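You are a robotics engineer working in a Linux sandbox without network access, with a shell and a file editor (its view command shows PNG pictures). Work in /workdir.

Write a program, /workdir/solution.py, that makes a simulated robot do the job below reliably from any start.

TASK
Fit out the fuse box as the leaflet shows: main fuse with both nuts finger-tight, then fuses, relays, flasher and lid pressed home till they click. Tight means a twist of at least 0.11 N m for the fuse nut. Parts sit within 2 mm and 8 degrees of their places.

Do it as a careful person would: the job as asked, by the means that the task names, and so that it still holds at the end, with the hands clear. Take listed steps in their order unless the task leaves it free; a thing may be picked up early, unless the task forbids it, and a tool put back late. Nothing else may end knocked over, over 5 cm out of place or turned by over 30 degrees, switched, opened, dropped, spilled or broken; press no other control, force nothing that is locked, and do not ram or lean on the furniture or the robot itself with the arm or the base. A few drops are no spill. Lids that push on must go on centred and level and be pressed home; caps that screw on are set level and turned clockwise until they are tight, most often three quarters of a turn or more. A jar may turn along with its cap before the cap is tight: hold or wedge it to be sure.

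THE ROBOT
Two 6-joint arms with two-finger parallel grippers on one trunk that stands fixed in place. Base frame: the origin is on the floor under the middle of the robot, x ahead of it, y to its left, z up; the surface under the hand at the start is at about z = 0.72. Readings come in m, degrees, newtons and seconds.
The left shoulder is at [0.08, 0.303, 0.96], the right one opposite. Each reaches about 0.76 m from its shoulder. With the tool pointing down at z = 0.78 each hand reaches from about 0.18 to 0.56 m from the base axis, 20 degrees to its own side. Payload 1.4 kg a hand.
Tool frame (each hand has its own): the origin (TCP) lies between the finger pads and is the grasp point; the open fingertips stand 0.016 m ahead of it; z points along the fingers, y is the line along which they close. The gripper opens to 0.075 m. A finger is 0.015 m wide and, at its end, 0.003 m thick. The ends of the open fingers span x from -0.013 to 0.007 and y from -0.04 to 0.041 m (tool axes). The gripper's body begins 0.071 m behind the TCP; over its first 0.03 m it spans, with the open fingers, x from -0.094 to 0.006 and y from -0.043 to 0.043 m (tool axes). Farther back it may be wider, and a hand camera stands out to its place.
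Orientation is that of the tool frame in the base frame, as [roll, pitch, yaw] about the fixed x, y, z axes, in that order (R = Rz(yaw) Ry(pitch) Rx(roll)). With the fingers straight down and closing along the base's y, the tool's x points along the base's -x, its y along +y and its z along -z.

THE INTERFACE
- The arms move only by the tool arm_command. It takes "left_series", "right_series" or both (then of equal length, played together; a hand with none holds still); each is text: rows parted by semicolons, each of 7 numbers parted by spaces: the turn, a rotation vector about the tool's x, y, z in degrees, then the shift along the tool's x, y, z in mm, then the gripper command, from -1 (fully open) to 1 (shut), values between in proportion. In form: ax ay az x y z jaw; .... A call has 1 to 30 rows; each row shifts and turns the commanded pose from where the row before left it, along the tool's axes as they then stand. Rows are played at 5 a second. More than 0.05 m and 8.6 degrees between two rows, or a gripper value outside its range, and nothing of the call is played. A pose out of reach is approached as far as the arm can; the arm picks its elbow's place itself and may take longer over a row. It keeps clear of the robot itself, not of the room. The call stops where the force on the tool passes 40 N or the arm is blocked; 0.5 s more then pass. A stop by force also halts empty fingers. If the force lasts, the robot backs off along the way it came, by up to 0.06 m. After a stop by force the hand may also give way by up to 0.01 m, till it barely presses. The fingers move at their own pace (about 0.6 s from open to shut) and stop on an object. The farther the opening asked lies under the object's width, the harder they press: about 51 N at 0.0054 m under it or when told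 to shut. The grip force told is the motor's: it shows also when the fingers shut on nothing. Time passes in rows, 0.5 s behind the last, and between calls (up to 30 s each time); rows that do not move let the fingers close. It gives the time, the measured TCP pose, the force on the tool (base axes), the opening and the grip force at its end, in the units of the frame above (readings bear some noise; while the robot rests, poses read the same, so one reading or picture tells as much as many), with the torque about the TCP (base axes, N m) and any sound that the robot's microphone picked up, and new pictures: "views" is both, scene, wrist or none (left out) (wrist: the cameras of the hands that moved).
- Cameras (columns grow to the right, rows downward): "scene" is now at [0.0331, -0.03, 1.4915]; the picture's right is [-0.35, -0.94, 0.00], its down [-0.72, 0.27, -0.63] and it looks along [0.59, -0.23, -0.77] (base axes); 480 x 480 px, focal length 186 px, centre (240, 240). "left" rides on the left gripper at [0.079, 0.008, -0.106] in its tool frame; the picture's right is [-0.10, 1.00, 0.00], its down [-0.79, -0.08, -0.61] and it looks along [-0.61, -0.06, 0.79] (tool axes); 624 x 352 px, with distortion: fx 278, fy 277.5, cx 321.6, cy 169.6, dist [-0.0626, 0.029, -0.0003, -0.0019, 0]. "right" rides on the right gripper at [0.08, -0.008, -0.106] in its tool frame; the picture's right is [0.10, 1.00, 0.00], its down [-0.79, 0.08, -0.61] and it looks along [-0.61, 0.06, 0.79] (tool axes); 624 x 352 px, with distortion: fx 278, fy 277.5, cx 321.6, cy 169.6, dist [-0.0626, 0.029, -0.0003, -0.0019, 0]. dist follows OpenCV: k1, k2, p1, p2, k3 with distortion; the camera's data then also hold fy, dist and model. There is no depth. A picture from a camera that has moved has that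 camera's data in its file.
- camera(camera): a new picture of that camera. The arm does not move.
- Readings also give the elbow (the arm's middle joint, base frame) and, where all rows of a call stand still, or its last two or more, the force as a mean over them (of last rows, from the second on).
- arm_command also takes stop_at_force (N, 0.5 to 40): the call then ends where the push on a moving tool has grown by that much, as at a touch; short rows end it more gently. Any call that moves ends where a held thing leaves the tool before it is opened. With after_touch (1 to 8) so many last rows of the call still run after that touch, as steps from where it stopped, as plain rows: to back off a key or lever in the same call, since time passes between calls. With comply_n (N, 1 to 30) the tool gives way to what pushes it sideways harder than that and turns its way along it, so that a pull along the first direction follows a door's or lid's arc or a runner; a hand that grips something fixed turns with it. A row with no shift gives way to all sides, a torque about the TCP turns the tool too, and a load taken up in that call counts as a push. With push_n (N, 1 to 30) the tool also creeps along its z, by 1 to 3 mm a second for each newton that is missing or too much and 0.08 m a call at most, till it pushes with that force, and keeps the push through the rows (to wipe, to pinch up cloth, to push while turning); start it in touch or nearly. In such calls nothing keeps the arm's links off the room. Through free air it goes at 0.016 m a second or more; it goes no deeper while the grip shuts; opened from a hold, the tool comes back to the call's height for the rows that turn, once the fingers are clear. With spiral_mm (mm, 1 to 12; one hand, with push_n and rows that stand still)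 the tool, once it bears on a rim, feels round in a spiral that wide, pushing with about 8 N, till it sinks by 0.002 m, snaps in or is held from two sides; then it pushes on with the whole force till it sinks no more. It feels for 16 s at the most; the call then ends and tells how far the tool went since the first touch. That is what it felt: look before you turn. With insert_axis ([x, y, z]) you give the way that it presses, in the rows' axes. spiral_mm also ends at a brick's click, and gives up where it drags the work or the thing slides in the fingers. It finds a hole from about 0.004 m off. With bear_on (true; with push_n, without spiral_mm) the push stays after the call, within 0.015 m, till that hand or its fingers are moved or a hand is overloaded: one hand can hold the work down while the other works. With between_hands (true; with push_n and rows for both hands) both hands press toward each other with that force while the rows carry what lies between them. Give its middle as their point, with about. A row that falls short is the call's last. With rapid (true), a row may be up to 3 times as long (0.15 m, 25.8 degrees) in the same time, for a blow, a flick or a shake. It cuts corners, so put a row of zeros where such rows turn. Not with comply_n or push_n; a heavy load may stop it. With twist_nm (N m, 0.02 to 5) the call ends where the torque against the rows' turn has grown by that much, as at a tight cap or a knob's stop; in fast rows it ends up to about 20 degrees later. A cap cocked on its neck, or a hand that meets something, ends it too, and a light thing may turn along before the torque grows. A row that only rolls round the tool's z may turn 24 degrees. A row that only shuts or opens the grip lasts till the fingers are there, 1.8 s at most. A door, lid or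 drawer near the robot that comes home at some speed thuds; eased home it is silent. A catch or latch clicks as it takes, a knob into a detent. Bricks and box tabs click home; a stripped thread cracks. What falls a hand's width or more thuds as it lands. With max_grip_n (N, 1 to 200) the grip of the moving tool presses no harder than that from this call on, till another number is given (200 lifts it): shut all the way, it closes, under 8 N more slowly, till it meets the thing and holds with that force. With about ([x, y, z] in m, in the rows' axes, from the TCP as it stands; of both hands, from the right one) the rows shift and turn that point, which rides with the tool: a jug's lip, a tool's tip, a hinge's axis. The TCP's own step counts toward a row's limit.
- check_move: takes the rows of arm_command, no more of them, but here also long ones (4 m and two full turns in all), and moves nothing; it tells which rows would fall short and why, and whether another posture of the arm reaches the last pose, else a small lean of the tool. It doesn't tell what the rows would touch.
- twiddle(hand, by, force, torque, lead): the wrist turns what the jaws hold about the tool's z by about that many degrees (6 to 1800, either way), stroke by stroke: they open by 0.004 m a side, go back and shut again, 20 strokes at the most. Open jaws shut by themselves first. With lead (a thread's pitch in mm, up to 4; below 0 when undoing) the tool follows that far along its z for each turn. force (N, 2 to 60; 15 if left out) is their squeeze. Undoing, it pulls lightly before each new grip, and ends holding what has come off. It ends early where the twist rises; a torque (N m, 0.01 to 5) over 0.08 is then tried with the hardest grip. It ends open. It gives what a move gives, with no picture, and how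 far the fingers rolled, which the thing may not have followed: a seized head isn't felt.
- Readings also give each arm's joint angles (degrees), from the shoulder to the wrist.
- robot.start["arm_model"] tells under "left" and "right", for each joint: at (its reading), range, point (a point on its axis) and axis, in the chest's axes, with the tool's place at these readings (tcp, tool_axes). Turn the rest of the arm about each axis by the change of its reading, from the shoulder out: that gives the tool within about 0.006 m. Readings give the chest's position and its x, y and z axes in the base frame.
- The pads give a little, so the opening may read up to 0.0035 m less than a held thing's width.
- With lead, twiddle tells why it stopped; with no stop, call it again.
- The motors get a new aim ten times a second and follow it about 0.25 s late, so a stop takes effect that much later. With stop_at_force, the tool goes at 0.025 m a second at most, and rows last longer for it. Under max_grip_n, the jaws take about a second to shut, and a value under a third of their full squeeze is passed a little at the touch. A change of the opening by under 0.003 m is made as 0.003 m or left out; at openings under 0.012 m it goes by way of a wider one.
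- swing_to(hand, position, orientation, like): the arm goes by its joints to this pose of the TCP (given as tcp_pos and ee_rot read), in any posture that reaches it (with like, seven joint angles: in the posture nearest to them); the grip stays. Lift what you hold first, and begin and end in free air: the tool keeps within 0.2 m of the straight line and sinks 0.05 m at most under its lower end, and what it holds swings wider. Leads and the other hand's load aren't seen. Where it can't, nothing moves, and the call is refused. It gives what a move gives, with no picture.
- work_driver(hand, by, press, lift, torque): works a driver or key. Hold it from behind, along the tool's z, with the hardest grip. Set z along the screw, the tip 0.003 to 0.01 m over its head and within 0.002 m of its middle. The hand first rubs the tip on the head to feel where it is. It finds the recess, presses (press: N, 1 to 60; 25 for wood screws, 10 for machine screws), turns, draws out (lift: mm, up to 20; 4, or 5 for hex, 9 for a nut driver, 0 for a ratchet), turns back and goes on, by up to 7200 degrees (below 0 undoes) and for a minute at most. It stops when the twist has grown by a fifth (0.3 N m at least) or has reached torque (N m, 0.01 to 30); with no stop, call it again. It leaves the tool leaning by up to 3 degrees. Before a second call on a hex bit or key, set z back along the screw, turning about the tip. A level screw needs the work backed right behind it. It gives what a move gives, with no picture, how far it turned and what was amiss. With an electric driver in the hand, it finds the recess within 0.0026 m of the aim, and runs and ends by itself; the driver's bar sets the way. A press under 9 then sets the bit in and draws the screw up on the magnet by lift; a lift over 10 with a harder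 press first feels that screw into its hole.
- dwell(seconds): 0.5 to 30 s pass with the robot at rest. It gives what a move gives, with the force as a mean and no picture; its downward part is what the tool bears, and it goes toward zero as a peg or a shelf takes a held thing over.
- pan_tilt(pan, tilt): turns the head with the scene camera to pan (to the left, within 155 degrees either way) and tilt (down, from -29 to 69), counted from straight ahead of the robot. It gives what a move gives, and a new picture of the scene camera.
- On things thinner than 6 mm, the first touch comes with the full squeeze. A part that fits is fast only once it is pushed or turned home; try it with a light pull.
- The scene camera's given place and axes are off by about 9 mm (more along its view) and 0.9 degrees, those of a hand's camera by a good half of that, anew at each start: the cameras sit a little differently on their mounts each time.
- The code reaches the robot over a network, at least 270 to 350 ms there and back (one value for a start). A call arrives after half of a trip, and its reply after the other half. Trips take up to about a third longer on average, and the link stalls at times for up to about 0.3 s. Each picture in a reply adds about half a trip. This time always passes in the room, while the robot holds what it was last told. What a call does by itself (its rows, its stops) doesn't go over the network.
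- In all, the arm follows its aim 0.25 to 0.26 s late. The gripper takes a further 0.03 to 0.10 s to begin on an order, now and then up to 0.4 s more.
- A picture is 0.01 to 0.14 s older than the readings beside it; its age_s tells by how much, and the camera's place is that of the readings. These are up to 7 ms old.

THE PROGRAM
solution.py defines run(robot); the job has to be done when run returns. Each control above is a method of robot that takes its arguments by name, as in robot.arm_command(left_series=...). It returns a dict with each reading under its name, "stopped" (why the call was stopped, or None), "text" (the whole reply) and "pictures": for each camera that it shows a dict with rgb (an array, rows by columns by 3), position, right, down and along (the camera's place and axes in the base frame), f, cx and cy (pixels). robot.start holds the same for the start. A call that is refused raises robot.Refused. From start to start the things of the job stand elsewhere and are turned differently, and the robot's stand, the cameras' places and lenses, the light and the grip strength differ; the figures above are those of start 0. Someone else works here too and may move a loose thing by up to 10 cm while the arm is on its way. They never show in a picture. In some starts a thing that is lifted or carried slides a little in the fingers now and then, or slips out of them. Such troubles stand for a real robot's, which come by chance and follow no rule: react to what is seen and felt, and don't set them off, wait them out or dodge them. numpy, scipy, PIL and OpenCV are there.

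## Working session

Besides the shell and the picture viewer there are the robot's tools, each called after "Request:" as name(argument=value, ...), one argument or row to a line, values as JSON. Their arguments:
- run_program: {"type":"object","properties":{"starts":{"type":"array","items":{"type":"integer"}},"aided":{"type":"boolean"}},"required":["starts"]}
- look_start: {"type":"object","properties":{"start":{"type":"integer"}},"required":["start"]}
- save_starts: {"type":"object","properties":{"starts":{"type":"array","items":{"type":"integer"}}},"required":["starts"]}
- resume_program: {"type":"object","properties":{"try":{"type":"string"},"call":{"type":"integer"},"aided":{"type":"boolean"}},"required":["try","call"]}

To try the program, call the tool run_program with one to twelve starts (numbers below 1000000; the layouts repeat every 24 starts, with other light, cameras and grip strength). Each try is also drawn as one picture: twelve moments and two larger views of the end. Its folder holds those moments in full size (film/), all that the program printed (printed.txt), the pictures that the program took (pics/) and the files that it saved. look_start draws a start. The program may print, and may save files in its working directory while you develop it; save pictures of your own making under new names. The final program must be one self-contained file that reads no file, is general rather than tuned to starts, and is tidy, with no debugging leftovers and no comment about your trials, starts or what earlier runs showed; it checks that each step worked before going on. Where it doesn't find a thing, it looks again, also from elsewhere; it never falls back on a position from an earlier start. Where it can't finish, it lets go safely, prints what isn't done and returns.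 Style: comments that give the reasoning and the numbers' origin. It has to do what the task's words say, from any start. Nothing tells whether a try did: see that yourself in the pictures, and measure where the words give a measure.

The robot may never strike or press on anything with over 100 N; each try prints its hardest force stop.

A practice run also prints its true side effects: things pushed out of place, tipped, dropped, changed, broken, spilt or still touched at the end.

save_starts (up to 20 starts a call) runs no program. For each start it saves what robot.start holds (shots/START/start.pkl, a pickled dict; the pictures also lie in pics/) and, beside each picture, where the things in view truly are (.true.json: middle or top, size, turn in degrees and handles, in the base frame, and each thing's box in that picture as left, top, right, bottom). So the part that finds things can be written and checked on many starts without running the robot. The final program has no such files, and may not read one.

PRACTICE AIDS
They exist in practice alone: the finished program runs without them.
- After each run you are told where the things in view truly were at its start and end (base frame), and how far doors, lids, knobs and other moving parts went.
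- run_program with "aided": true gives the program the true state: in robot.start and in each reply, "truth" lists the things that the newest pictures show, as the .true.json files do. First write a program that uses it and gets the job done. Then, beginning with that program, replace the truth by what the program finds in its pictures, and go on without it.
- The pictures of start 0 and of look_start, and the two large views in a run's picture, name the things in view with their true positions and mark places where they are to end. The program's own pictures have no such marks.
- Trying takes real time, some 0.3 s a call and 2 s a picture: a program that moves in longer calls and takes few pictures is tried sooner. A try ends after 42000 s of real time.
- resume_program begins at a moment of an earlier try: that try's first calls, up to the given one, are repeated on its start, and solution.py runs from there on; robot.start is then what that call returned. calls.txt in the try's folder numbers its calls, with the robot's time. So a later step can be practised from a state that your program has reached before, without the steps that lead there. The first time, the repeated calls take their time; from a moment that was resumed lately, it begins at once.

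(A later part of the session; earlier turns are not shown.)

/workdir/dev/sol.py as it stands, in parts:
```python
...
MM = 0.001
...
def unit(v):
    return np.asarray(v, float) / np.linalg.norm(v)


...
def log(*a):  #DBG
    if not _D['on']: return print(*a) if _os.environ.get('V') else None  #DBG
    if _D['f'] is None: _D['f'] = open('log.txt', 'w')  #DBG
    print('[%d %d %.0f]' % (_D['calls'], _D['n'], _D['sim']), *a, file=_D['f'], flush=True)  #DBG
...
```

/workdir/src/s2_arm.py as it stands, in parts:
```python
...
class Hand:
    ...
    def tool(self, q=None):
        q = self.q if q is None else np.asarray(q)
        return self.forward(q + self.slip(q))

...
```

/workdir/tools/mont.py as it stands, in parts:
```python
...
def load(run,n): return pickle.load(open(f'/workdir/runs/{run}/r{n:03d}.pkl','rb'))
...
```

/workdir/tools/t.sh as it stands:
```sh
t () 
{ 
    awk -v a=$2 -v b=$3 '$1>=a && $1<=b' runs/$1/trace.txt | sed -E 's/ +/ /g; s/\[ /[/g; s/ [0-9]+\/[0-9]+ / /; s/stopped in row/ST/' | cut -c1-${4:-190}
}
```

```bash
cd /workdir && cat tools/probes.py; grep -n "def in_hand" -B32 -A32 src/s6_find.py; grep -n "def box_in" -A22 src/s6_find.py
```

```text
import re,glob,sys,numpy as np
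num=lambda s:np.array([float(x) for x in re.findall(r'-?\d+\.\d*(?:e[-+]\d+)?',s)])
pat=sys.argv[2] if len(sys.argv)>2 else ''
for d in sorted(glob.glob('/workdir/runs/%s*'%sys.argv[1])):
    o=None;prev=''
    for l in open(d+'/log.txt'):
        if 'checkpoint above' in l: o=[d.split('start')[-1],l.split('above')[1].strip().replace(' fuse of slot ','#')]
        if o is None: continue
        if ' at [' in l:
            a=num(l.split(' at ')[1])
            if 'pressed' in prev: o.append('%.0fN:%.1f'%(num(prev.split('pressed')[1])[-1],a[2]))
            elif 'held' not in prev: o.append('| (%.1f,%.1f) %.1f'%tuple(a[:3]))
        if ' box' not in l: prev=l
        if 'RESULT' in l or 'TROUBLE' in l or 'stroke' in l:
            if re.search(pat,o[1]): print(' '.join(o)[:int(sys.argv[3]) if len(sys.argv)>3 else 230],'FAIL' if 'TROUBLE' in l else '')
            o=None
245-        kind, turning = part.kind, 3 if part.kind.name == "flasher" else 7        # a round thing looks alike from all sides
246-        self.paint(view, part)
247-        view = view.masked(self.unhidden(view, part.T[:3, 3], [part]))
248-        shown = view.sample(view.project(apply(part.T, kind.opaque.edges[:1])), view.free).mean()
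249-        T = evolve(functools.partial(agreement, kind.shape, views=[view]), part.T[None], np.array([2.5, 2.5, 0.5, 0, 0, turning]) * U6)
250-        score, T = self.sharpen(kind, T, [view], [2, 2, 0.7, 0.5, 0.5, turning])
251-        T = slide(T, part.T, view, np.array([2, 2, 0.7]))
252-        better = crispness(kind.shape, T, [view]) > 0.9 * crispness(kind.shape, part.T, [view])
253-        log('locate', part.name, '%.2f shown %.2f' % (score, shown), better, (T - part.T)[:3, 3] / MM, rotvec(T[:3, :3] @ part.T[:3, :3].T) / DEG); shot(view, [(kind.shape, T)], 'loc %.2f %.2f %d' % (score, shown, better))  #DBG
254-        if better and score > (0.25 if shown > 0.8 else 0.45):
255-            part.T = read_print(kind, T, [view], self.bodies([part, self.parts[-1]])) if read else T
256-        return score > 0.25 or shown < 0.6
257-
258-    def trace_held(self, kind, T, views, sideways, depth):
259-        """The pose of a held part as the last view has it.  It is sought within 6 mm along the tool's x, and
260-        `sideways` mm along its y; `depth` tells how likely it is to be off along z, compared with x."""
261-        view, bare = copy.copy(views[-1]), [copy.copy(view) for view in views]
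262-        fingers = [(Solid(corners / MM, None), hand.tool()) for hand in self.hands for corners in finger_solids(hand.opening + 1.5 * MM)]
263-        for other in bare:
264-            other.T, other.free = view.T, view.outside([])
265-        self.paint(view)
266-        view = view.masked(view.outside([apply(S, body.corners) for body, S in fingers], 2))
267-        steps = grid(np.arange(-6, 6.1, 0.25), np.linspace(-sideways, sideways, int(6 * sideways) + 1)).reshape(-1, 3)
268-        options = poses(T[:3, 3] + steps @ view.tool[:3, :3].T * MM, T[:3, :3])
269-        score = match_edges(kind.opaque, T, bare, fingers, options[:, :3, 3] - T[:3, 3]) - 0.08 * np.log(1 + (steps ** 2).sum(1))
270-        if kind.colour not in ("neutral", "dark"):
271-            area, right, wrong = coverage(kind.shape, options, [view])[:, 0]
272-            score += 6 * (right - wrong) / area
273-        seen = slide(options[score.argmax()], T, view, np.array([1, min(sideways / 3, 1), depth]), view.tool[:3, :3])
274-        log('held', view.hand.side, '%.2f' % score.max(), (seen - T)[:3, 3] @ view.tool[:3, :3] / MM); shot(bare[-1], [(kind.opaque, seen)], 'hand'); keep_held(view, kind, T, self)  #DBG
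275-        return seen
276-
277:    def in_hand(self, hand, T):
278-        """Goes to the pose T, and sees whether the held part has slid.  A picture from a little to the
279-        side tells its edges from those of the things behind it."""
280-        aside = T @ poses(cuboid((5, 5, 0), (-5, -5, 0)) * MM, np.eye(3))
281-        self.travel(hand, hand.solve(aside[np.nan_to_num(hand.postures(aside, STRETCHED)[:, 2]).argmax()]))
282-        kind, first = hand.load.kind, self.look(hand)
283-        hand.go(T)
284-        view = self.look(hand)
285-        hand.check_load()
286-        seen = self.trace_held(kind, view.tool @ hand.grip, [first, view], 0.7, 0.6)
287-        hand.grip = inv(view.tool) @ (read_print(kind, seen, [view]) if kind.name == "flasher" else seen)
288-        hand.grip[1, 3] = np.clip(hand.grip[1, 3], -0.7 * MM, 0.7 * MM)        # the fingers centre it
289-
290-    def box_in(self, view):
291-        """The box's pose as a picture has it, or else as the last one had it."""
292-        hand, covers = view.hand, [(part.kind, part.T) for part in self.parts if part.fitted]
293-        if hand.load is not None:
294-            covers.append((hand.load.kind, view.tool @ hand.grip))
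295-        box = sight_box(view, self.box, [apply(inv(self.box) @ T, body.corners) for kind, T in covers
296-                                         for body in kind.shape.solids[:1 if kind.name == "lid" else None]])     # the lid is clear
297-        log('box', *(() if box is None else (view.marks[0], between(self.box, box) / U6)))  #DBG
298-        hand.box = hand.box if box is None else box
299-        return hand.box
290:    def box_in(self, view):
291-        """The box's pose as a picture has it, or else as the last one had it."""
292-        hand, covers = view.hand, [(part.kind, part.T) for part in self.parts if part.fitted]
293-        if hand.load is not None:
294-            covers.append((hand.load.kind, view.tool @ hand.grip))
295-        box = sight_box(view, self.box, [apply(inv(self.box) @ T, body.corners) for kind, T in covers
296-                                         for body in kind.shape.solids[:1 if kind.name == "lid" else None]])     # the lid is clear
297-        log('box', *(() if box is None else (view.marks[0], between(self.box, box) / U6)))  #DBG
298-        hand.box = hand.box if box is None else box
299-        return hand.box
```

```bash
cd /workdir && cat > tools/ins.py <<'E'
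# insertion digest: kind, first gauge, number of probes, final offset
import re,glob,sys,numpy as np,collections
num=lambda s:np.array([float(x) for x in re.findall(r'-?\d+\.\d*(?:e[-+]\d+)?',s)])
R=collections.defaultdict(list)
for d in sorted(sum([glob.glob('/workdir/runs/%s*'%a) for a in sys.argv[1:]],[])):
    o=None;prev=''
    try: f=open(d+'/log.txt')
    except OSError: continue
    for l in f:
        if 'checkpoint above' in l: o=dict(name=l.split('above')[1].strip(),g=[],n=0,last=None)
        if o is None: continue
        if ' gauge ' in l: o['g'].append(num(l.split('gauge')[1])[0])
        if ' at [' in l:
            o['last']=num(l.split(' at ')[1])
            if 'pressed' not in prev: o['n']+=1
        if ' box' not in l and 'settled' not in l: prev=l
        if 'RESULT' in l or 'TROUBLE' in l or 'stroke' in l:
            k=[k for k in ('main','nut','cartridge','relay','flasher','slot','lid') if k in o['name']][0]
            if o['last'] is not None: R[k].append('%d%s(%.1f %.1f g%.1f)'%(o['n']-(k not in('main','nut')),'F'*('TROUBLE' in l),*o['last'][:2],(o['g']+[0])[0]))
            o=None
for k,v in R.items(): print(k,' '.join(v))
E
python3 tools/ins.py 044
```

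```text
main 2(-0.0 0.7 g-2.0) 1(0.5 0.5 g0.0) 1(0.2 -0.0 g0.0) 2(0.1 -0.6 g-0.6) 1(-0.2 1.2 g0.0) 1(-0.3 0.9 g0.0) 1(-0.3 -0.5 g0.0)
nut 1(0.1 -0.0 g0.0) 1(-0.4 -0.7 g0.0) 4(-0.2 1.8 g0.2) 1(0.6 0.8 g0.0) 3(-2.2 1.0 g-0.0) 1(0.7 0.2 g0.0) 12F(-1.2 1.8 g-0.2) 5(-1.4 -2.1 g0.2) 6(-0.6 -0.8 g0.3) 1(1.2 -0.5 g0.0) 2(-0.4 0.1 g1.0) 1(0.3 1.1 g0.0) 1(-0.1 0.1 g0.0)
cartridge 1(0.1 0.0 g-0.5) 1(0.8 1.5 g-0.9) 1(-0.1 0.1 g-0.4) 1(-0.1 -0.3 g-0.1) 2F(0.2 0.2 g-0.5) 1(-0.3 -0.1 g-0.3) 2(1.5 -0.1 g-0.7) 1(-0.9 -0.1 g-0.2) 1(0.4 -0.4 g1.4) 1(0.1 -0.2 g0.8) 1(0.2 1.7 g0.1) 1(0.5 0.2 g-0.7) 1(-0.7 0.5 g1.4)
relay 1(-0.9 -0.1 g0.4) 1(-1.1 -0.2 g1.9) 1(0.2 -0.9 g-0.6) 1(-0.9 0.8 g0.9) 4(-2.5 1.4 g-0.6) 1(-0.9 1.5 g1.2) 1(-1.5 -1.5 g0.3) 12F(1.5 -2.4 g0.5) 1(0.8 -0.0 g0.2) 1(1.3 -0.2 g-0.7) 4(-3.3 -0.2 g0.4) 1(-2.6 -2.3 g0.4) 1(-0.2 0.5 g0.4) 2(-0.3 0.3 g0.2) 1(-0.7 -0.2 g-0.0) 1(-0.3 0.0 g1.0) 1(-0.1 0.1 g-0.5) 1(0.7 -0.1 g0.1) 1(-1.0 1.1 g0.2) 1(1.0 -0.2 g-0.3)
flasher 1(0.4 -1.4 g0.1) 2(-0.8 -1.2 g0.1) 1(1.5 -0.9 g0.3) 1(0.8 1.1 g0.3) 1(-1.2 0.5 g0.3)
slot 1(-0.2 0.4 g0.3) 1(-0.3 -0.0 g0.2) 1(-0.5 0.3 g-0.4) 1(-0.3 0.2 g0.1) 1(-0.8 0.5 g1.8) 1(-0.1 -0.2 g0.9) 1(-0.6 -0.8 g0.3) 1(0.8 0.1 g-1.2) 1(-0.2 0.6 g-0.2) 1(-0.0 0.0 g0.0) 1(-0.3 -0.1 g-0.1) 1(0.1 -0.2 g0.3) 1(-0.5 0.0 g-0.1) 1(-0.1 -0.2 g-0.0) 1(-0.3 0.6 g0.4) 1(0.2 0.9 g-0.6) 1(0.0 0.6 g-1.1) 1(-0.0 0.1 g-0.7) 1(0.0 0.1 g-0.6) 1(-0.0 0.2 g-1.1) 1(-0.6 0.5 g-0.2) 1(0.3 -0.1 g-0.3) 1(0.4 -0.2 g0.9) 1(-0.1 -0.7 g-0.7) 1(0.3 -0.7 g-0.7) 1(-0.2 -0.7 g0.3) 1(0.2 -0.7 g-0.8) 1(-0.2 -0.7 g0.4) 1(0.6 0.0 g-1.3) 1(0.7 0.1 g-0.4) 1(0.2 -0.0 g-0.9) 1(-0.0 0.1 g-1.3) 1(-0.2 -0.1 g-1.2) 1(0.4 -0.0 g-0.4) 1(0.0 0.6 g-1.0) 1(0.3 -0.4 g-1.3) 1(-0.1 0.0 g-1.2)
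lid 4(2.3 0.2 g0.6) 4(-0.9 -2.0 g1.2)
```

```bash
cd /workdir && tools/ed <<'E'
sub('s9','''how far along its line of sight the part is, so that is where the error lies.  Returns the correction."""
        ray = hand.grip[:3, 3] - hand.eye[:3, 3]
        ray *= np.clip(hand.load.kind.entry - height, -5 * MM, 5 * MM) / (hand.tool()[2, :3] @ ray)
''','''how far along its line of sight the part is, so that is where most of the error lies.  Returns the correction."""
        ray, up = unit(hand.grip[:3, 3] - hand.eye[:3, 3]), hand.tool()[2, :3]
        ray = ray * (ray @ up) + 0.12 * up        # the other errors are about a third as large
        ray *= np.clip(hand.load.kind.entry - height, -5 * MM, 5 * MM) / (ray @ up)
''')
E
for s in 43 38 36 24; do tools/story 044_start$s 'TROUBLE' 130; done; tools/l 044_start43 2280 2310 'checkpoint|box \[|pressed' 150; tools/l 044_start34 2530 2560 'checkpoint|pressed' 150
```

```text
== 044_start43
[309 96 778] TROUBLE out of the left arm's reach 
[560 138 1435] TROUBLE the left nut could not be brought to its seat 
[720 154 1808] TROUBLE the left nut could not be brought to its seat 
[885 170 2175] TROUBLE the left nut could not be brought to its seat 
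[1058 186 2535] TROUBLE the left nut could not be brought to its seat 
[1217 202 2874] TROUBLE the left nut could not be brought to its seat 
[2307 490 5341] TROUBLE the fingers missed the 15 A#2 
[3180 693 7228] TROUBLE the left nut could not be brought to its seat 
[3337 709 7565] TROUBLE the left nut could not be brought to its seat 
== 044_start38
[1175 349 3108] TROUBLE no handover was found for the horn relay 
[1289 375 3373] TROUBLE the right arm was stopped: stopped in row 19 (right hand): the held thing left the tool; the commanded pos
[1405 388 3605] TROUBLE the fan relay slipped from the fingers 
[1572 405 3945] TROUBLE the fan relay could not be brought to its seat 
[1732 422 4270] TROUBLE the fan relay could not be brought to its seat 
[1908 439 4622] TROUBLE the fan relay could not be brought to its seat 
[2349 568 5562] TROUBLE the right arm was stopped: stopped in row 21 (right hand): the held thing left the tool; the commanded pos
[3133 735 7254] TROUBLE the fan relay could not be brought to its seat 
[3307 752 7613] TROUBLE the fan relay could not be brought to its seat 
== 044_start36
[518 141 1339] TROUBLE the fingers missed the main fuse 
[552 147 1428] TROUBLE the fingers missed the main fuse 
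[883 297 2151] TROUBLE the left nut did not go in 
[2822 1056 6371] TROUBLE the 40 A cartridge could not be brought to its seat 
[3027 1109 6870] TROUBLE the 40 A cartridge could not be brought to its seat 
[3325 1202 7531] TROUBLE the fan relay lies otherwise than it seemed 
== 044_start24
[341 99 797] TROUBLE there is no place for the 40 A cartridge 
[344 99 805] TROUBLE there is no place for the 40 A cartridge 
[347 99 812] TROUBLE there is no place for the 40 A cartridge 
[350 99 819] TROUBLE there is no place for the 40 A cartridge 
[353 99 827] TROUBLE there is no place for the 40 A cartridge 
[356 99 835] TROUBLE there is no place for the 40 A cartridge 
[359 99 843] TROUBLE there is no place for the 40 A cartridge 
[362 99 851] TROUBLE there is no place for the 40 A cartridge 
[365 99 860] TROUBLE there is no place for the 40 A cartridge 
[368 99 869] TROUBLE there is no place for the 40 A cartridge 
[371 99 878] TROUBLE there is no place for the 40 A cartridge 
[374 99 887] TROUBLE there is no place for the 40 A cartridge 
[377 99 898] TROUBLE there is no place for the 40 A cartridge 
[380 99 906] TROUBLE there is no place for the 40 A cartridge 
[383 99 913] TROUBLE there is no place for the 40 A cartridge 
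[386 99 921] TROUBLE there is no place for the 40 A cartridge 
[389 99 928] TROUBLE there is no place for the 40 A cartridge 
[392 99 935] TROUBLE there is no place for the 40 A cartridge 
[395 99 942] TROUBLE there is no place for the 40 A cartridge 
[398 99 952] TROUBLE there is no place for the 40 A cartridge 
[401 99 960] TROUBLE there is no place for the 40 A cartridge 
[404 99 967] TROUBLE there is no place for the 40 A cartridge 
[407 99 974] TROUBLE there is no place for the 40 A cartridge 
[410 99 982] TROUBLE there is no place for the 40 A cartridge 
[413 99 989] TROUBLE there is no place for the 40 A cartridge 
[416 99 996] TROUBLE there is no place for the 40 A cartridge 
[419 99 1004] TROUBLE there is no place for the 40 A cartridge 
[422 99 1010] TROUBLE there is no place for the 40 A cartridge 
[425 99 1018] TROUBLE there is no place for the 40 A cartridge 
[428 99 1026] TROUBLE there is no place for the 40 A cartridge 
[431 99 1034] TROUBLE there is no place for the 40 A cartridge 
[434 99 1043] TROUBLE there is no place for the 40 A cartridge 
[437 99 1052] TROUBLE there is no place for the 40 A cartridge 
[440 99 1063] TROUBLE there is no place for the 40 A cartridge 
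[443 99 1072] TROUBLE there is no place for the 40 A cartridge 
[446 99 1089] TROUBLE there is no place for the 40 A cartridge 
[449 99 1102] TROUBLE there is no place for the 40 A cartridge 
[452 99 1110] TROUBLE there is no place for the 40 A cartridge 
[455 99 1119] TROUBLE there is no place for the 40 A cartridge 
[458 99 1127] TROUBLE there is no place for the 40 A cartridge 
[461 99 1137] TROUBLE there is no place for the 40 A cartridge 
[464 99 1148] TROUBLE there is no place for the 40 A cartridge 
[467 99 1155] TROUBLE there is no place for the 40 A cartridge 
[470 99 1162] TROUBLE there is no place for the 40 A cartridge 
[473 99 1169] TROUBLE there is no place for the 40 A cartridge 
[476 99 1175] TROUBLE there is no place for the 40 A cartridge 
[479 99 1182] TROUBLE there is no place for the 40 A cartridge 
[482 99 1189] TROUBLE there is no place for the 40 A cartridge 
[485 99 1196] TROUBLE there is no place for the 40 A cartridge 
[488 99 1202] TROUBLE there is no place for the 40 A cartridge 
[491 99 1209] TROUBLE there is no place for the 40 A cartridge 
[494 99 1217] TROUBLE there is no place for the 40 A cartridge 
[497 99 1224] TROUBLE there is no place for the 40 A cartridge 
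[500 99 1231] TROUBLE there is no place for the 40 A cartridge 
[503 99 1238] TROUBLE there is no place for the 40 A cartridge 
[506 99 1247] TROUBLE there is no place for the 40 A cartridge 
[509 99 1254] TROUBLE there is no place for the 40 A cartridge 
[512 99 1262] TROUBLE there is no place for the 40 A cartridge 
[515 99 1270] TROUBLE there is no place for the 40 A cartridge 
[518 99 1279] TROUBLE there is no place for the 40 A cartridge 
[521 99 1286] TROUBLE there is no place for the 40 A cartridge 
[524 99 1295] TROUBLE there is no place for the 40 A cartridge 
[527 99 1302] TROUBLE there is no place for the 40 A cartridge 
[530 99 1308] TROUBLE there is no place for the 40 A cartridge 
[533 99 1315] TROUBLE there is no place for the 40 A cartridge 
[536 99 1322] TROUBLE there is no place for the 40 A cartridge 
[539 99 1330] TROUBLE there is no place for the 40 A cartridge 
[542 99 1337] TROUBLE there is no place for the 40 A cartridge 
[545 99 1347] TROUBLE there is no place for the 40 A cartridge 
[548 99 1354] TROUBLE there is no place for the 40 A cartridge 
[551 99 1361] TROUBLE there is no place for the 40 A cartridge 
[554 99 1367] TROUBLE there is no place for the 40 A cartridge 
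[557 99 1373] TROUBLE there is no place for the 40 A cartridge 
[560 99 1380] TROUBLE there is no place for the 40 A cartridge 
[563 99 1386] TROUBLE there is no place for the 40 A cartridge 
[566 99 1392] TROUBLE there is no place for the 40 A cartridge 
[569 99 1399] TROUBLE there is no place for the 40 A cartridge 
[572 99 1406] TROUBLE there is no place for the 40 A cartridge 
[575 99 1412] TROUBLE there is no place for the 40 A cartridge 
[578 99 1420] TROUBLE there is no place for the 40 A cartridge 
[581 99 1426] TROUBLE there is no place for the 40 A cartridge 
[584 99 1431] TROUBLE there is no place for the 40 A cartridge 
[587 99 1438] TROUBLE there is no place for the 40 A cartridge 
[590 99 1444] TROUBLE there is no place for the 40 A cartridge 
[593 99 1452] TROUBLE there is no place for the 40 A cartridge 
[596 99 1459] TROUBLE there is no place for the 40 A cartridge 
[599 99 1466] TROUBLE there is no place for the 40 A cartridge 
[602 99 1473] TROUBLE there is no place for the 40 A cartridge 
[605 99 1478] TROUBLE there is no place for the 40 A cartridge 
[608 99 1485] TROUBLE there is no place for the 40 A cartridge 
[611 99 1494] TROUBLE there is no place for the 40 A cartridge 
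[614 99 1501] TROUBLE there is no place for the 40 A cartridge 
[617 99 1509] TROUBLE there is no place for the 40 A cartridge 
[620 99 1515] TROUBLE there is no place for the 40 A cartridge 
[623 99 1522] TROUBLE there is no place for the 40 A cartridge 
[626 99 1530] TROUBLE there is no place for the 40 A cartridge 
[629 99 1538] TROUBLE there is no place for the 40 A cartridge 
[632 99 1545] TROUBLE there is no place for the 40 A cartridge 
[635 99 1553] TROUBLE there is no place for the 40 A cartridge 
[638 99 1561] TROUBLE there is no place for the 40 A cartridge 
[641 99 1567] TROUBLE there is no place for the 40 A cartridge 
[644 99 1575] TROUBLE there is no place for the 40 A cartridge 
[647 99 1581] TROUBLE there is no place for the 40 A cartridge 
[650 99 1588] TROUBLE there is no place for the 40 A cartridge 
[653 99 1596] TROUBLE there is no place for the 40 A cartridge 
[656 99 1602] TROUBLE there is no place for the 40 A cartridge 
[659 99 1609] TROUBLE there is no place for the 40 A cartridge 
[662 99 1616] TROUBLE there is no place for the 40 A cartridge 
[665 99 1624] TROUBLE there is no place for the 40 A cartridge 
[668 99 1630] TROUBLE there is no place for the 40 A cartridge 
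[671 99 1637] TROUBLE there is no place for the 40 A cartridge 
[674 99 1644] TROUBLE there is no place for the 40 A cartridge 
[677 99 1651] TROUBLE there is no place for the 40 A cartridge 
[680 99 1662] TROUBLE there is no place for the 40 A cartridge 
[683 99 1669] TROUBLE there is no place for the 40 A cartridge 
[686 99 1676] TROUBLE there is no place for the 40 A cartridge 
[689 99 1683] TROUBLE there is no place for the 40 A cartridge 
[692 99 1690] TROUBLE there is no place for the 40 A cartridge 
[695 99 1697] TROUBLE there is no place for the 40 A cartridge 
[698 99 1703] TROUBLE there is no place for the 40 A cartridge 
[701 99 1712] TROUBLE there is no place for the 40 A cartridge 
[704 99 1719] TROUBLE there is no place for the 40 A cartridge 
[707 99 1725] TROUBLE there is no place for the 40 A cartridge 
[710 99 1732] TROUBLE there is no place for the 40 A cartridge 
[713 99 1740] TROUBLE there is no place for the 40 A cartridge 
[716 99 1746] TROUBLE there is no place for the 40 A cartridge 
[719 99 1753] TROUBLE there is no place for the 40 A cartridge 
[722 99 1760] TROUBLE there is no place for the 40 A cartridge 
[725 99 1766] TROUBLE there is no place for the 40 A cartridge 
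[728 99 1773] TROUBLE there is no place for the 40 A cartridge 
[731 99 1780] TROUBLE there is no place for the 40 A cartridge 
[734 99 1786] TROUBLE there is no place for the 40 A cartridge 
[737 99 1795] TROUBLE there is no place for the 40 A cartridge 
[740 99 1803] TROUBLE there is no place for the 40 A cartridge 
[743 99 1809] TROUBLE there is no place for the 40 A cartridge 
[746 99 1816] TROUBLE there is no place for the 40 A cartridge 
[749 99 1823] TROUBLE there is no place for the 40 A cartridge 
[752 99 1829] TROUBLE there is no place for the 40 A cartridge 
[755 99 1836] TROUBLE there is no place for the 40 A cartridge 
[758 99 1842] TROUBLE there is no place for the 40 A cartridge 
[761 99 1847] TROUBLE there is no place for the 40 A cartridge 
[764 99 1854] TROUBLE there is no place for the 40 A cartridge 
[767 99 1861] TROUBLE there is no place for the 40 A cartridge 
[770 99 1868] TROUBLE there is no place for the 40 A cartridge 
[773 99 1874] TROUBLE there is no place for the 40 A cartridge 
[776 99 1881] TROUBLE there is no place for the 40 A cartridge 
[779 99 1888] TROUBLE there is no place for the 40 A cartridge 
[782 99 1893] TROUBLE there is no place for the 40 A cartridge 
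[785 99 1899] TROUBLE there is no place for the 40 A cartridge 
[788 99 1904] TROUBLE there is no place for the 40 A cartridge 
[791 99 1910] TROUBLE there is no place for the 40 A cartridge 
[794 99 1916] TROUBLE there is no place for the 40 A cartridge 
[797 99 1922] TROUBLE there is no place for the 40 A cartridge 
[800 99 1928] TROUBLE there is no place for the 40 A cartridge 
[803 99 1935] TROUBLE there is no place for the 40 A cartridge 
[806 99 1942] TROUBLE there is no place for the 40 A cartridge 
[809 99 1948] TROUBLE there is no place for the 40 A cartridge 
[812 99 1955] TROUBLE there is no place for the 40 A cartridge 
[815 99 1962] TROUBLE there is no place for the 40 A cartridge 
[818 99 1968] TROUBLE there is no place for the 40 A cartridge 
[821 99 1975] TROUBLE there is no place for the 40 A cartridge 
[824 99 1982] TROUBLE there is no place for the 40 A cartridge 
[827 99 1988] TROUBLE there is no place for the 40 A cartridge 
[830 99 1995] TROUBLE there is no place for the 40 A cartridge 
[833 99 2002] TROUBLE there is no place for the 40 A cartridge 
[836 99 2009] TROUBLE there is no place for the 40 A cartridge 
[839 99 2015] TROUBLE there is no place for the 40 A cartridge 
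[842 99 2022] TROUBLE there is no place for the 40 A cartridge 
[845 99 2030] TROUBLE there is no place for the 40 A cartridge 
[848 99 2035] TROUBLE there is no place for the 40 A cartridge 
[851 99 2046] TROUBLE there is no place for the 40 A cartridge 
[854 99 2051] TROUBLE there is no place for the 40 A cartridge 
[857 99 2056] TROUBLE there is no place for the 40 A cartridge 
[860 99 2062] TROUBLE there is no place for the 40 A cartridge 
[863 99 2067] TROUBLE there is no place for the 40 A cartridge 
[866 99 2072] TROUBLE there is no place for the 40 A cartridge 
[869 99 2078] TROUBLE there is no place for the 40 A cartridge 
[872 99 2083] TROUBLE there is no place for the 40 A cartridge 
[875 99 2088] TROUBLE there is no place for the 40 A cartridge 
[878 99 2093] TROUBLE there is no place for the 40 A cartridge 
[881 99 2098] TROUBLE there is no place for the 40 A cartridge 
[884 99 2103] TROUBLE there is no place for the 40 A cartridge 
[887 99 2109] TROUBLE there is no place for the 40 A cartridge 
[890 99 2114] TROUBLE there is no place for the 40 A cartridge 
[893 99 2120] TROUBLE there is no place for the 40 A cartridge 
[896 99 2125] TROUBLE there is no place for the 40 A cartridge 
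[899 99 2130] TROUBLE there is no place for the 40 A cartridge 
[902 99 2135] TROUBLE there is no place for the 40 A cartridge 
[905 99 2140] TROUBLE there is no place for the 40 A cartridge 
[908 99 2146] TROUBLE there is no place for the 40 A cartridge 
[911 99 2151] TROUBLE there is no place for the 40 A cartridge 
[914 99 2156] TROUBLE there is no place for the 40 A cartridge 
[917 99 2161] TROUBLE there is no place for the 40 A cartridge 
[920 99 2166] TROUBLE there is no place for the 40 A cartridge 
[923 99 2171] TROUBLE there is no place for the 40 A cartridge 
[926 99 2176] TROUBLE there is no place for the 40 A cartridge 
[929 99 2182] TROUBLE there is no place for the 40 A cartridge 
[932 99 2187] TROUBLE there is no place for the 40 A cartridge 
[935 99 2192] TROUBLE there is no place for the 40 A cartridge 
[938 99 2198] TROUBLE there is no place for the 40 A cartridge 
[941 99 2203] TROUBLE there is no place for the 40 A cartridge 
[944 99 2208] TROUBLE there is no place for the 40 A cartridge 
[947 99 2214] TROUBLE there is no place for the 40 A cartridge 
[950 99 2219] TROUBLE there is no place for the 40 A cartridge 
[953 99 2224] TROUBLE there is no place for the 40 A cartridge 
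[956 99 2229] TROUBLE there is no place for the 40 A cartridge 
[959 99 2235] TROUBLE there is no place for the 40 A cartridge 
[962 99 2240] TROUBLE there is no place for the 40 A cartridge 
[965 99 2246] TROUBLE there is no place for the 40 A cartridge 
[968 99 2251] TROUBLE there is no place for the 40 A cartridge 
[971 99 2256] TROUBLE there is no place for the 40 A cartridge 
[974 99 2261] TROUBLE there is no place for the 40 A cartridge 
[977 99 2267] TROUBLE there is no place for the 40 A cartridge 
[980 99 2272] TROUBLE there is no place for the 40 A cartridge 
[983 99 2277] TROUBLE there is no place for the 40 A cartridge 
[986 99 2283] TROUBLE there is no place for the 40 A cartridge 
[989 99 2288] TROUBLE there is no place for the 40 A cartridge 
[992 99 2293] TROUBLE there is no place for the 40 A cartridge 
[995 99 2299] TROUBLE there is no place for the 40 A cartridge 
[998 99 2304] TROUBLE there is no place for the 40 A cartridge 
[1001 99 2310] TROUBLE there is no place for the 40 A cartridge 
[1004 99 2315] TROUBLE there is no place for the 40 A cartridge 
[1007 99 2321] TROUBLE there is no place for the 40 A cartridge 
[1010 99 2326] TROUBLE there is no place for the 40 A cartridge 
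[1013 99 2331] TROUBLE there is no place for the 40 A cartridge 
[1016 99 2337] TROUBLE there is no place for the 40 A cartridge 
[1019 99 2342] TROUBLE there is no place for the 40 A cartridge 
[1022 99 2347] TROUBLE there is no place for the 40 A cartridge 
[1025 99 2353] TROUBLE there is no place for the 40 A cartridge 
[1028 99 2358] TROUBLE there is no place for the 40 A cartridge 
[1031 99 2363] TROUBLE there is no place for the 40 A cartridge 
[1034 99 2369] TROUBLE there is no place for the 40 A cartridge 
[1037 99 2374] TROUBLE there is no place for the 40 A cartridge 
[1040 99 2379] TROUBLE there is no place for the 40 A cartridge 
[1043 99 2385] TROUBLE there is no place for the 40 A cartridge 
[1046 99 2390] TROUBLE there is no place for the 40 A cartridge 
[1049 99 2395] TROUBLE there is no place for the 40 A cartridge 
[1052 99 2401] TROUBLE there is no place for the 40 A cartridge 
[1055 99 2407] TROUBLE there is no place for the 40 A cartridge 
[1058 99 2412] TROUBLE there is no place for the 40 A cartridge 
[1061 99 2417] TROUBLE there is no place for the 40 A cartridge 
[1064 99 2422] TROUBLE there is no place for the 40 A cartridge 
[1067 99 2428] TROUBLE there is no place for the 40 A cartridge 
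[1070 99 2433] TROUBLE there is no place for the 40 A cartridge 
[1073 99 2438] TROUBLE there is no place for the 40 A cartridge 
[1076 99 2444] TROUBLE there is no place for the 40 A cartridge 
[1079 99 2449] TROUBLE there is no place for the 40 A cartridge 
[1082 99 2454] TROUBLE there is no place for the 40 A cartridge 
[1085 99 2459] TROUBLE there is no place for the 40 A cartridge 
[1088 99 2464] TROUBLE there is no place for the 40 A cartridge 
[1091 99 2470] TROUBLE there is no place for the 40 A cartridge 
[1094 99 2475] TROUBLE there is no place for the 40 A cartridge 
[1097 99 2481] TROUBLE there is no place for the 40 A cartridge 
[1100 99 2486] TROUBLE there is no place for the 40 A cartridge 
[1103 99 2491] TROUBLE there is no place for the 40 A cartridge 
[1106 99 2496] TROUBLE there is no place for the 40 A cartridge 
[1109 99 2502] TROUBLE there is no place for the 40 A cartridge 
[1112 99 2507] TROUBLE there is no place for the 40 A cartridge 
[1115 99 2513] TROUBLE there is no place for the 40 A cartridge 
[1118 99 2518] TROUBLE there is no place for the 40 A cartridge 
[1121 99 2524] TROUBLE there is no place for the 40 A cartridge 
[1124 99 2529] TROUBLE there is no place for the 40 A cartridge 
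[1127 99 2534] TROUBLE there is no place for the 40 A cartridge 
[1130 99 2540] TROUBLE there is no place for the 40 A cartridge 
[1133 99 2545] TROUBLE there is no place for the 40 A cartridge 
[1136 99 2550] TROUBLE there is no place for the 40 A cartridge 
[1139 99 2556] TROUBLE there is no place for the 40 A cartridge 
[1142 99 2561] TROUBLE there is no place for the 40 A cartridge 
[1145 99 2566] TROUBLE there is no place for the 40 A cartridge 
[1148 99 2571] TROUBLE there is no place for the 40 A cartridge 
[1151 99 2576] TROUBLE there is no place for the 40 A cartridge 
[1154 99 2582] TROUBLE there is no place for the 40 A cartridge 
[1157 99 2587] TROUBLE there is no place for the 40 A cartridge 
[1160 99 2592] TROUBLE there is no place for the 40 A cartridge 
[1163 99 2597] TROUBLE there is no place for the 40 A cartridge 
[1166 99 2602] TROUBLE there is no place for the 40 A cartridge 
[1169 99 2607] TROUBLE there is no place for the 40 A cartridge 
[1172 99 2612] TROUBLE there is no place for the 40 A cartridge 
[1175 99 2618] TROUBLE there is no place for the 40 A cartridge 
[1178 99 2623] TROUBLE there is no place for the 40 A cartridge 
[1181 99 2628] TROUBLE there is no place for the 40 A cartridge 
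[1184 99 2633] TROUBLE there is no place for the 40 A cartridge 
[1187 99 2638] TROUBLE there is no place for the 40 A cartridge 
[1190 99 2643] TROUBLE there is no place for the 40 A cartridge 
[1193 99 2648] TROUBLE there is no place for the 40 A cartridge 
[1196 99 2654] TROUBLE there is no place for the 40 A cartridge 
[1199 99 2659] TROUBLE there is no place for the 40 A cartridge 
[1202 99 2664] TROUBLE there is no place for the 40 A cartridge 
[1205 99 2669] TROUBLE there is no place for the 40 A cartridge 
[1208 99 2674] TROUBLE there is no place for the 40 A cartridge 
[1211 99 2679] TROUBLE there is no place for the 40 A cartridge 
[1214 99 2684] TROUBLE there is no place for the 40 A cartridge 
[1217 99 2690] TROUBLE there is no place for the 40 A cartridge 
[1220 99 2695] TROUBLE there is no place for the 40 A cartridge 
[1223 99 2700] TROUBLE there is no place for the 40 A cartridge 
[1226 99 2705] TROUBLE there is no place for the 40 A cartridge 
[1229 99 2710] TROUBLE there is no place for the 40 A cartridge 
[1232 99 2715] TROUBLE there is no place for the 40 A cartridge 
[1235 99 2720] TROUBLE there is no place for the 40 A cartridge 
[1238 99 2725] TROUBLE there is no place for the 40 A cartridge 
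[1241 99 2730] TROUBLE there is no place for the 40 A cartridge 
[1244 99 2735] TROUBLE there is no place for the 40 A cartridge 
[1247 99 2741] TROUBLE there is no place for the 40 A cartridge 
[1250 99 2746] TROUBLE there is no place for the 40 A cartridge 
[1253 99 2751] TROUBLE there is no place for the 40 A cartridge 
[1256 99 2756] TROUBLE there is no place for the 40 A cartridge 
[1259 99 2761] TROUBLE there is no place for the 40 A cartridge 
[1262 99 2766] TROUBLE there is no place for the 40 A cartridge 
[2304 490 5334] settled 30 [1.07 2.91 -9.14] elbow 104
[2306 490 5339] shut right 0.0 0.0188
[2307 490 5341] TROUBLE the fingers missed the 15 A#2 
[2530 755 5830] box
[2531 756 5832] box
[2532 757 5833] box
[2533 758 5835] box
[2534 759 5837] box
[2535 760 5838] box [4 6] [-0.78 -1.22 -0.41 0.01 -0.01 -0.16]
[2536 761 5840] box [4 6] [-0.19 -0.88 0.12 0.01 0 -0.08]
[2537 762 5842] box
[2538 763 5844] box [4 6] [-0.38 -0.76 -0.4 0.01 -0.01 -0.08]
[2539 764 5846] box
[2540 765 5849] box [4 6] [-0.23 -0.98 0.09 0 0 -0.04]
[2541 766 5851] box [4 6] [0.28 -0.23 0.18 0 0 -0.02]
[2542 767 5853] box
[2543 768 5855] box [4 6] [-0.31 -0.38 -0.13 0 -0 -0.05]
[2543 768 5855] settled 13 [0.82 -0.98 -0.64] elbow 64
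[2545 769 5859] box [4 6] [-0.14 -0.6 0.12 0 0 -0.03]
[2545 769 5859] at [-1.38 -2.59 10.81] [0.29 0.61 -0.08] [-0.95 -0.09 0.72] 
[2545 769 5859] gauge 0.2 [4.14 -0.28 17.86]
[2548 770 5863] box [4 6] [-0.61 -0.86 -0.4 0.02 -0.01 -0.17]
[2549 771 5866] box [4 6] [-0.12 -0.41 -0.23 0.01 -0.01 -0.08]
[2550 772 5867] box [4 6] [-0.39 -1.38 -0.04 0.01 -0 -0.17]
[2551 773 5869] box [4 6] [-0.74 -1.83 0.03 0.01 0 -0.15]
[2552 774 5871] box [4 6] [-0.73 -1.89 -0.26 0.01 -0.01 -0.12]
[2553 775 5872] box [4 6] [-0.69 -1.67 -0.28 0.01 -0.01 -0.13]
[2554 776 5874] box [4 6] [-0.78 -1.26 -0.29 0.01 -0.01 -0.12]
[2555 777 5876] box [4 6] [-0.57 -1.34 -0.07 0.01 -0 -0.08]
[2556 778 5878] box [4 6] [-0.08 -0.75 -0.25 0 -0.01 -0.04]
[2557 779 5880] box [4 6] [-0.11 -0.43 -0.17 0 -0 -0 ]
[2558 780 5882] box [4 6] [-0.04 0 -0.15 0 -0 -0.04]
[2559 781 5883] box [4 6] [-0.6 -1.3 -0.13 0 -0 -0.06]
[2559 781 5883] settled 11 [0.69 -0.25 -0.24] elbow 66
```

```bash
cd /workdir && cat tools/story; cat tools/vv; tools/l 044_start43 2255 2304 'checkpoint|box \[|pressed' 150; tools/vv 044_start43 2 489 490; cp pics/a.png pics/b.png; tools/vv 044_start34 2 757 775
```

```text
#!/bin/bash
# tools/story RUN [pattern]
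for d in /workdir/runs/$1*; do echo "== $(basename $d)"; grep -E "${2:-TROUBLE|RESULT|DRAG|PICK|MEET|checkpoint (found|calib|gath)}" $d/log.txt | sed -E 's/ +/ /g; s/\[ /[/g; s/\.( |\])/\1/g; s/ fuse of slot /#/' | cut -c1-${3:-110}; done
#!/usr/bin/env python3
# vv RUN cols n1 n2 ... -> pics/a.png (whole views)
import sys,glob,pickle,cv2,numpy as np;sys.path.insert(0,'/workdir/tools');from mont import mont
ims=[]
for a in sys.argv[3:]:
    r,n=a.split(':') if ':' in a else (sys.argv[1],a)
    run=sorted(glob.glob('/workdir/runs/'+r+('' if 'start' in r else '_*')))[-1]
    d=pickle.load(open('%s/v/%04d.pkl'%(run,int(n)),'rb'));im=np.ascontiguousarray(cv2.imdecode(d['rgb'],-1)[:,:,::-1]);im=cv2.resize(im,(624,352));cv2.putText(im,n+d['side'][0],(4,16),0,.5,(0,255,255));ims.append(im)
mont(ims,int(sys.argv[2]))
[2273 489 5278] settled 28 [-3.9 -1.71 -10.89] elbow 105
[2274 490 5279] locate 15 A#2 0.86 shown 0.59 True [-0.05 0.79 0.03] [0.04 -0.07 1.91]
[2304 490 5334] settled 30 [1.07 2.91 -9.14] elbow 104
```

```bash
cd /workdir && sed -i 's/ | cut -c1-\${3:-110}; done/ | uniq -f3 -c | sed -E "s|^ +1 ||; s|^ +([0-9]+) |\\1x |" | cut -c1-${3:-110} | head -${4:-40}; done/' tools/story && tools/story 044_start24 TROUBLE; tools/l 044_start43 2225 2255 'checkpoint|box \[|pressed' 150; source tools/t.sh; t 044_start43 2238 2250 170
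```

```text
== 044_start24
308x [341 99 797] TROUBLE there is no place for the 40 A cartridge 
[2229 484 5184] settled 10 [-0.56 0.54 0.03] elbow 52
[2231 485 5188] at [0.85 0.15 6.39] [-0.16 0.17 -0 ] [-0.59 0.25 0.42] 
[2234 486 5194] at [0.83 0.15 4.26] [-0.18 0.11 0.01] [-0.46 -0.21 4.34] 
[2237 487 5200] at [0.7 0.11 -0.19] [-0.16 0.16 -0.02] [-2.95 1.38 1.77] heard: snap
[2239 488 5204] RESULT 10 A#1
[2239 488 5204] PICK 15 A#2 right [0 1 -0] [0 0 1] 0 0 0.0051 0.0248
[2244 489 5223] locate 15 A#2 0.88 shown 0.79 True [1.06 -0.18 -0.06] [-0.03 -0.06 0.97]
2238 5201.6 send l tip [499.64 2.34 755.24] q [33.88 65. 52.8 47.9 97.27 25.89] F [-2.8 1.56 0.06] M [-0.03 -0.02 -0.02] op 0.0094 0.1 
2239 5204.1 send l tip [491.72 6.19 781.53] q [33.91 61.59 53.29 51.79 97.16 26.12] F [1.5 -0.7 -0.1] M [0.03 0.02 0.02] op 0.0094 0.0 
2240 5208.4 send r tip [249.7 -358.43 935.17] q [-11.7 -8.5 118.69 68.69 89.73 -27.5 ] F [-0.77 -0.11 -0.16] M [0.01 -0.02 -0.02] op 0.0247 0.0 
2241 5213.9 send l tip [248.16 358.46 934.72] q [-10.72 -3.34 115.17 72.91 90.09 -21.98] F [-0.8 -0.1 0.5] M [-0.01 0. 0.05] op 0.0094 0.0 
2242 5220.6 send r tip [431.51 -132.82 756.58] q [30.33 38.18 102.97 37.29 88.72 -111.32] F [-0.2 -0.2 0.4] M [-0.01 0. 0.02] op 0.0247 0.1 
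2243 5221.8 rebase r tip [431.56 -132.77 756.64] q [30.33 38.18 102.97 37.29 88.72 -111.32] F [0.3 -0.2 -0.4] M [-0.01 -0.02 0.01] op 0.0247 0.2 
2244 5223.0 send r tip [431.56 -132.77 756.64] q [30.33 38.18 102.97 37.29 88.72 -111.32] F [0.1 -0.31 0.21] M [-0.01 -0.01 -0.02] op 0.0247 0.1 
2245 5225.6 send r tip [434.77 -134.28 740.54] q [30.11 40.6 103.3 34.39 89.19 -111.99] F [-3. -1.3 9.7] M [0.08 -0.06 0.01] op 0.0244 0.1 
2246 5227.4 send r tip [434.56 -134.19 740.54] q [30.33 40.59 103.39 34.31 89.61 -111.99] F [-2.8 -0.5 8.7] M [0.09 -0.08 0.02] op 0.0244 0.1 
2247 5229.2 send r tip [434.35 -134.2 740.71] q [30.29 40.51 103.48 34.27 89.5 -112. ] F [-1.8 0.1 9.7] M [0.09 -0.12 0.04] op 0.0244 0.0 
2248 5231.1 send r tip [434.74 -134.81 740.18] q [30.42 40.59 103.6 34.02 90.02 -112. ] F [-4.1 0. 11.6] M [0.12 -0.14 0.03] op 0.0244 0.0 
2249 5233.0 send r tip [434.37 -134.7 740.39] q [30.42 40.57 103.55 34.17 89.92 -112. ] F [-3.1 0.5 8.5] M [0.05 -0.11 0.01] op 0.0246 0.0 
2250 5234.8 send r tip [434.29 -133.73 740.73] q [30.35 41.19 102.09 35.92 89.48 -111.93] F [-1.1 0.8 10.1] M [0.11 -0.09 0.01] op 0.0246 0.2 
```

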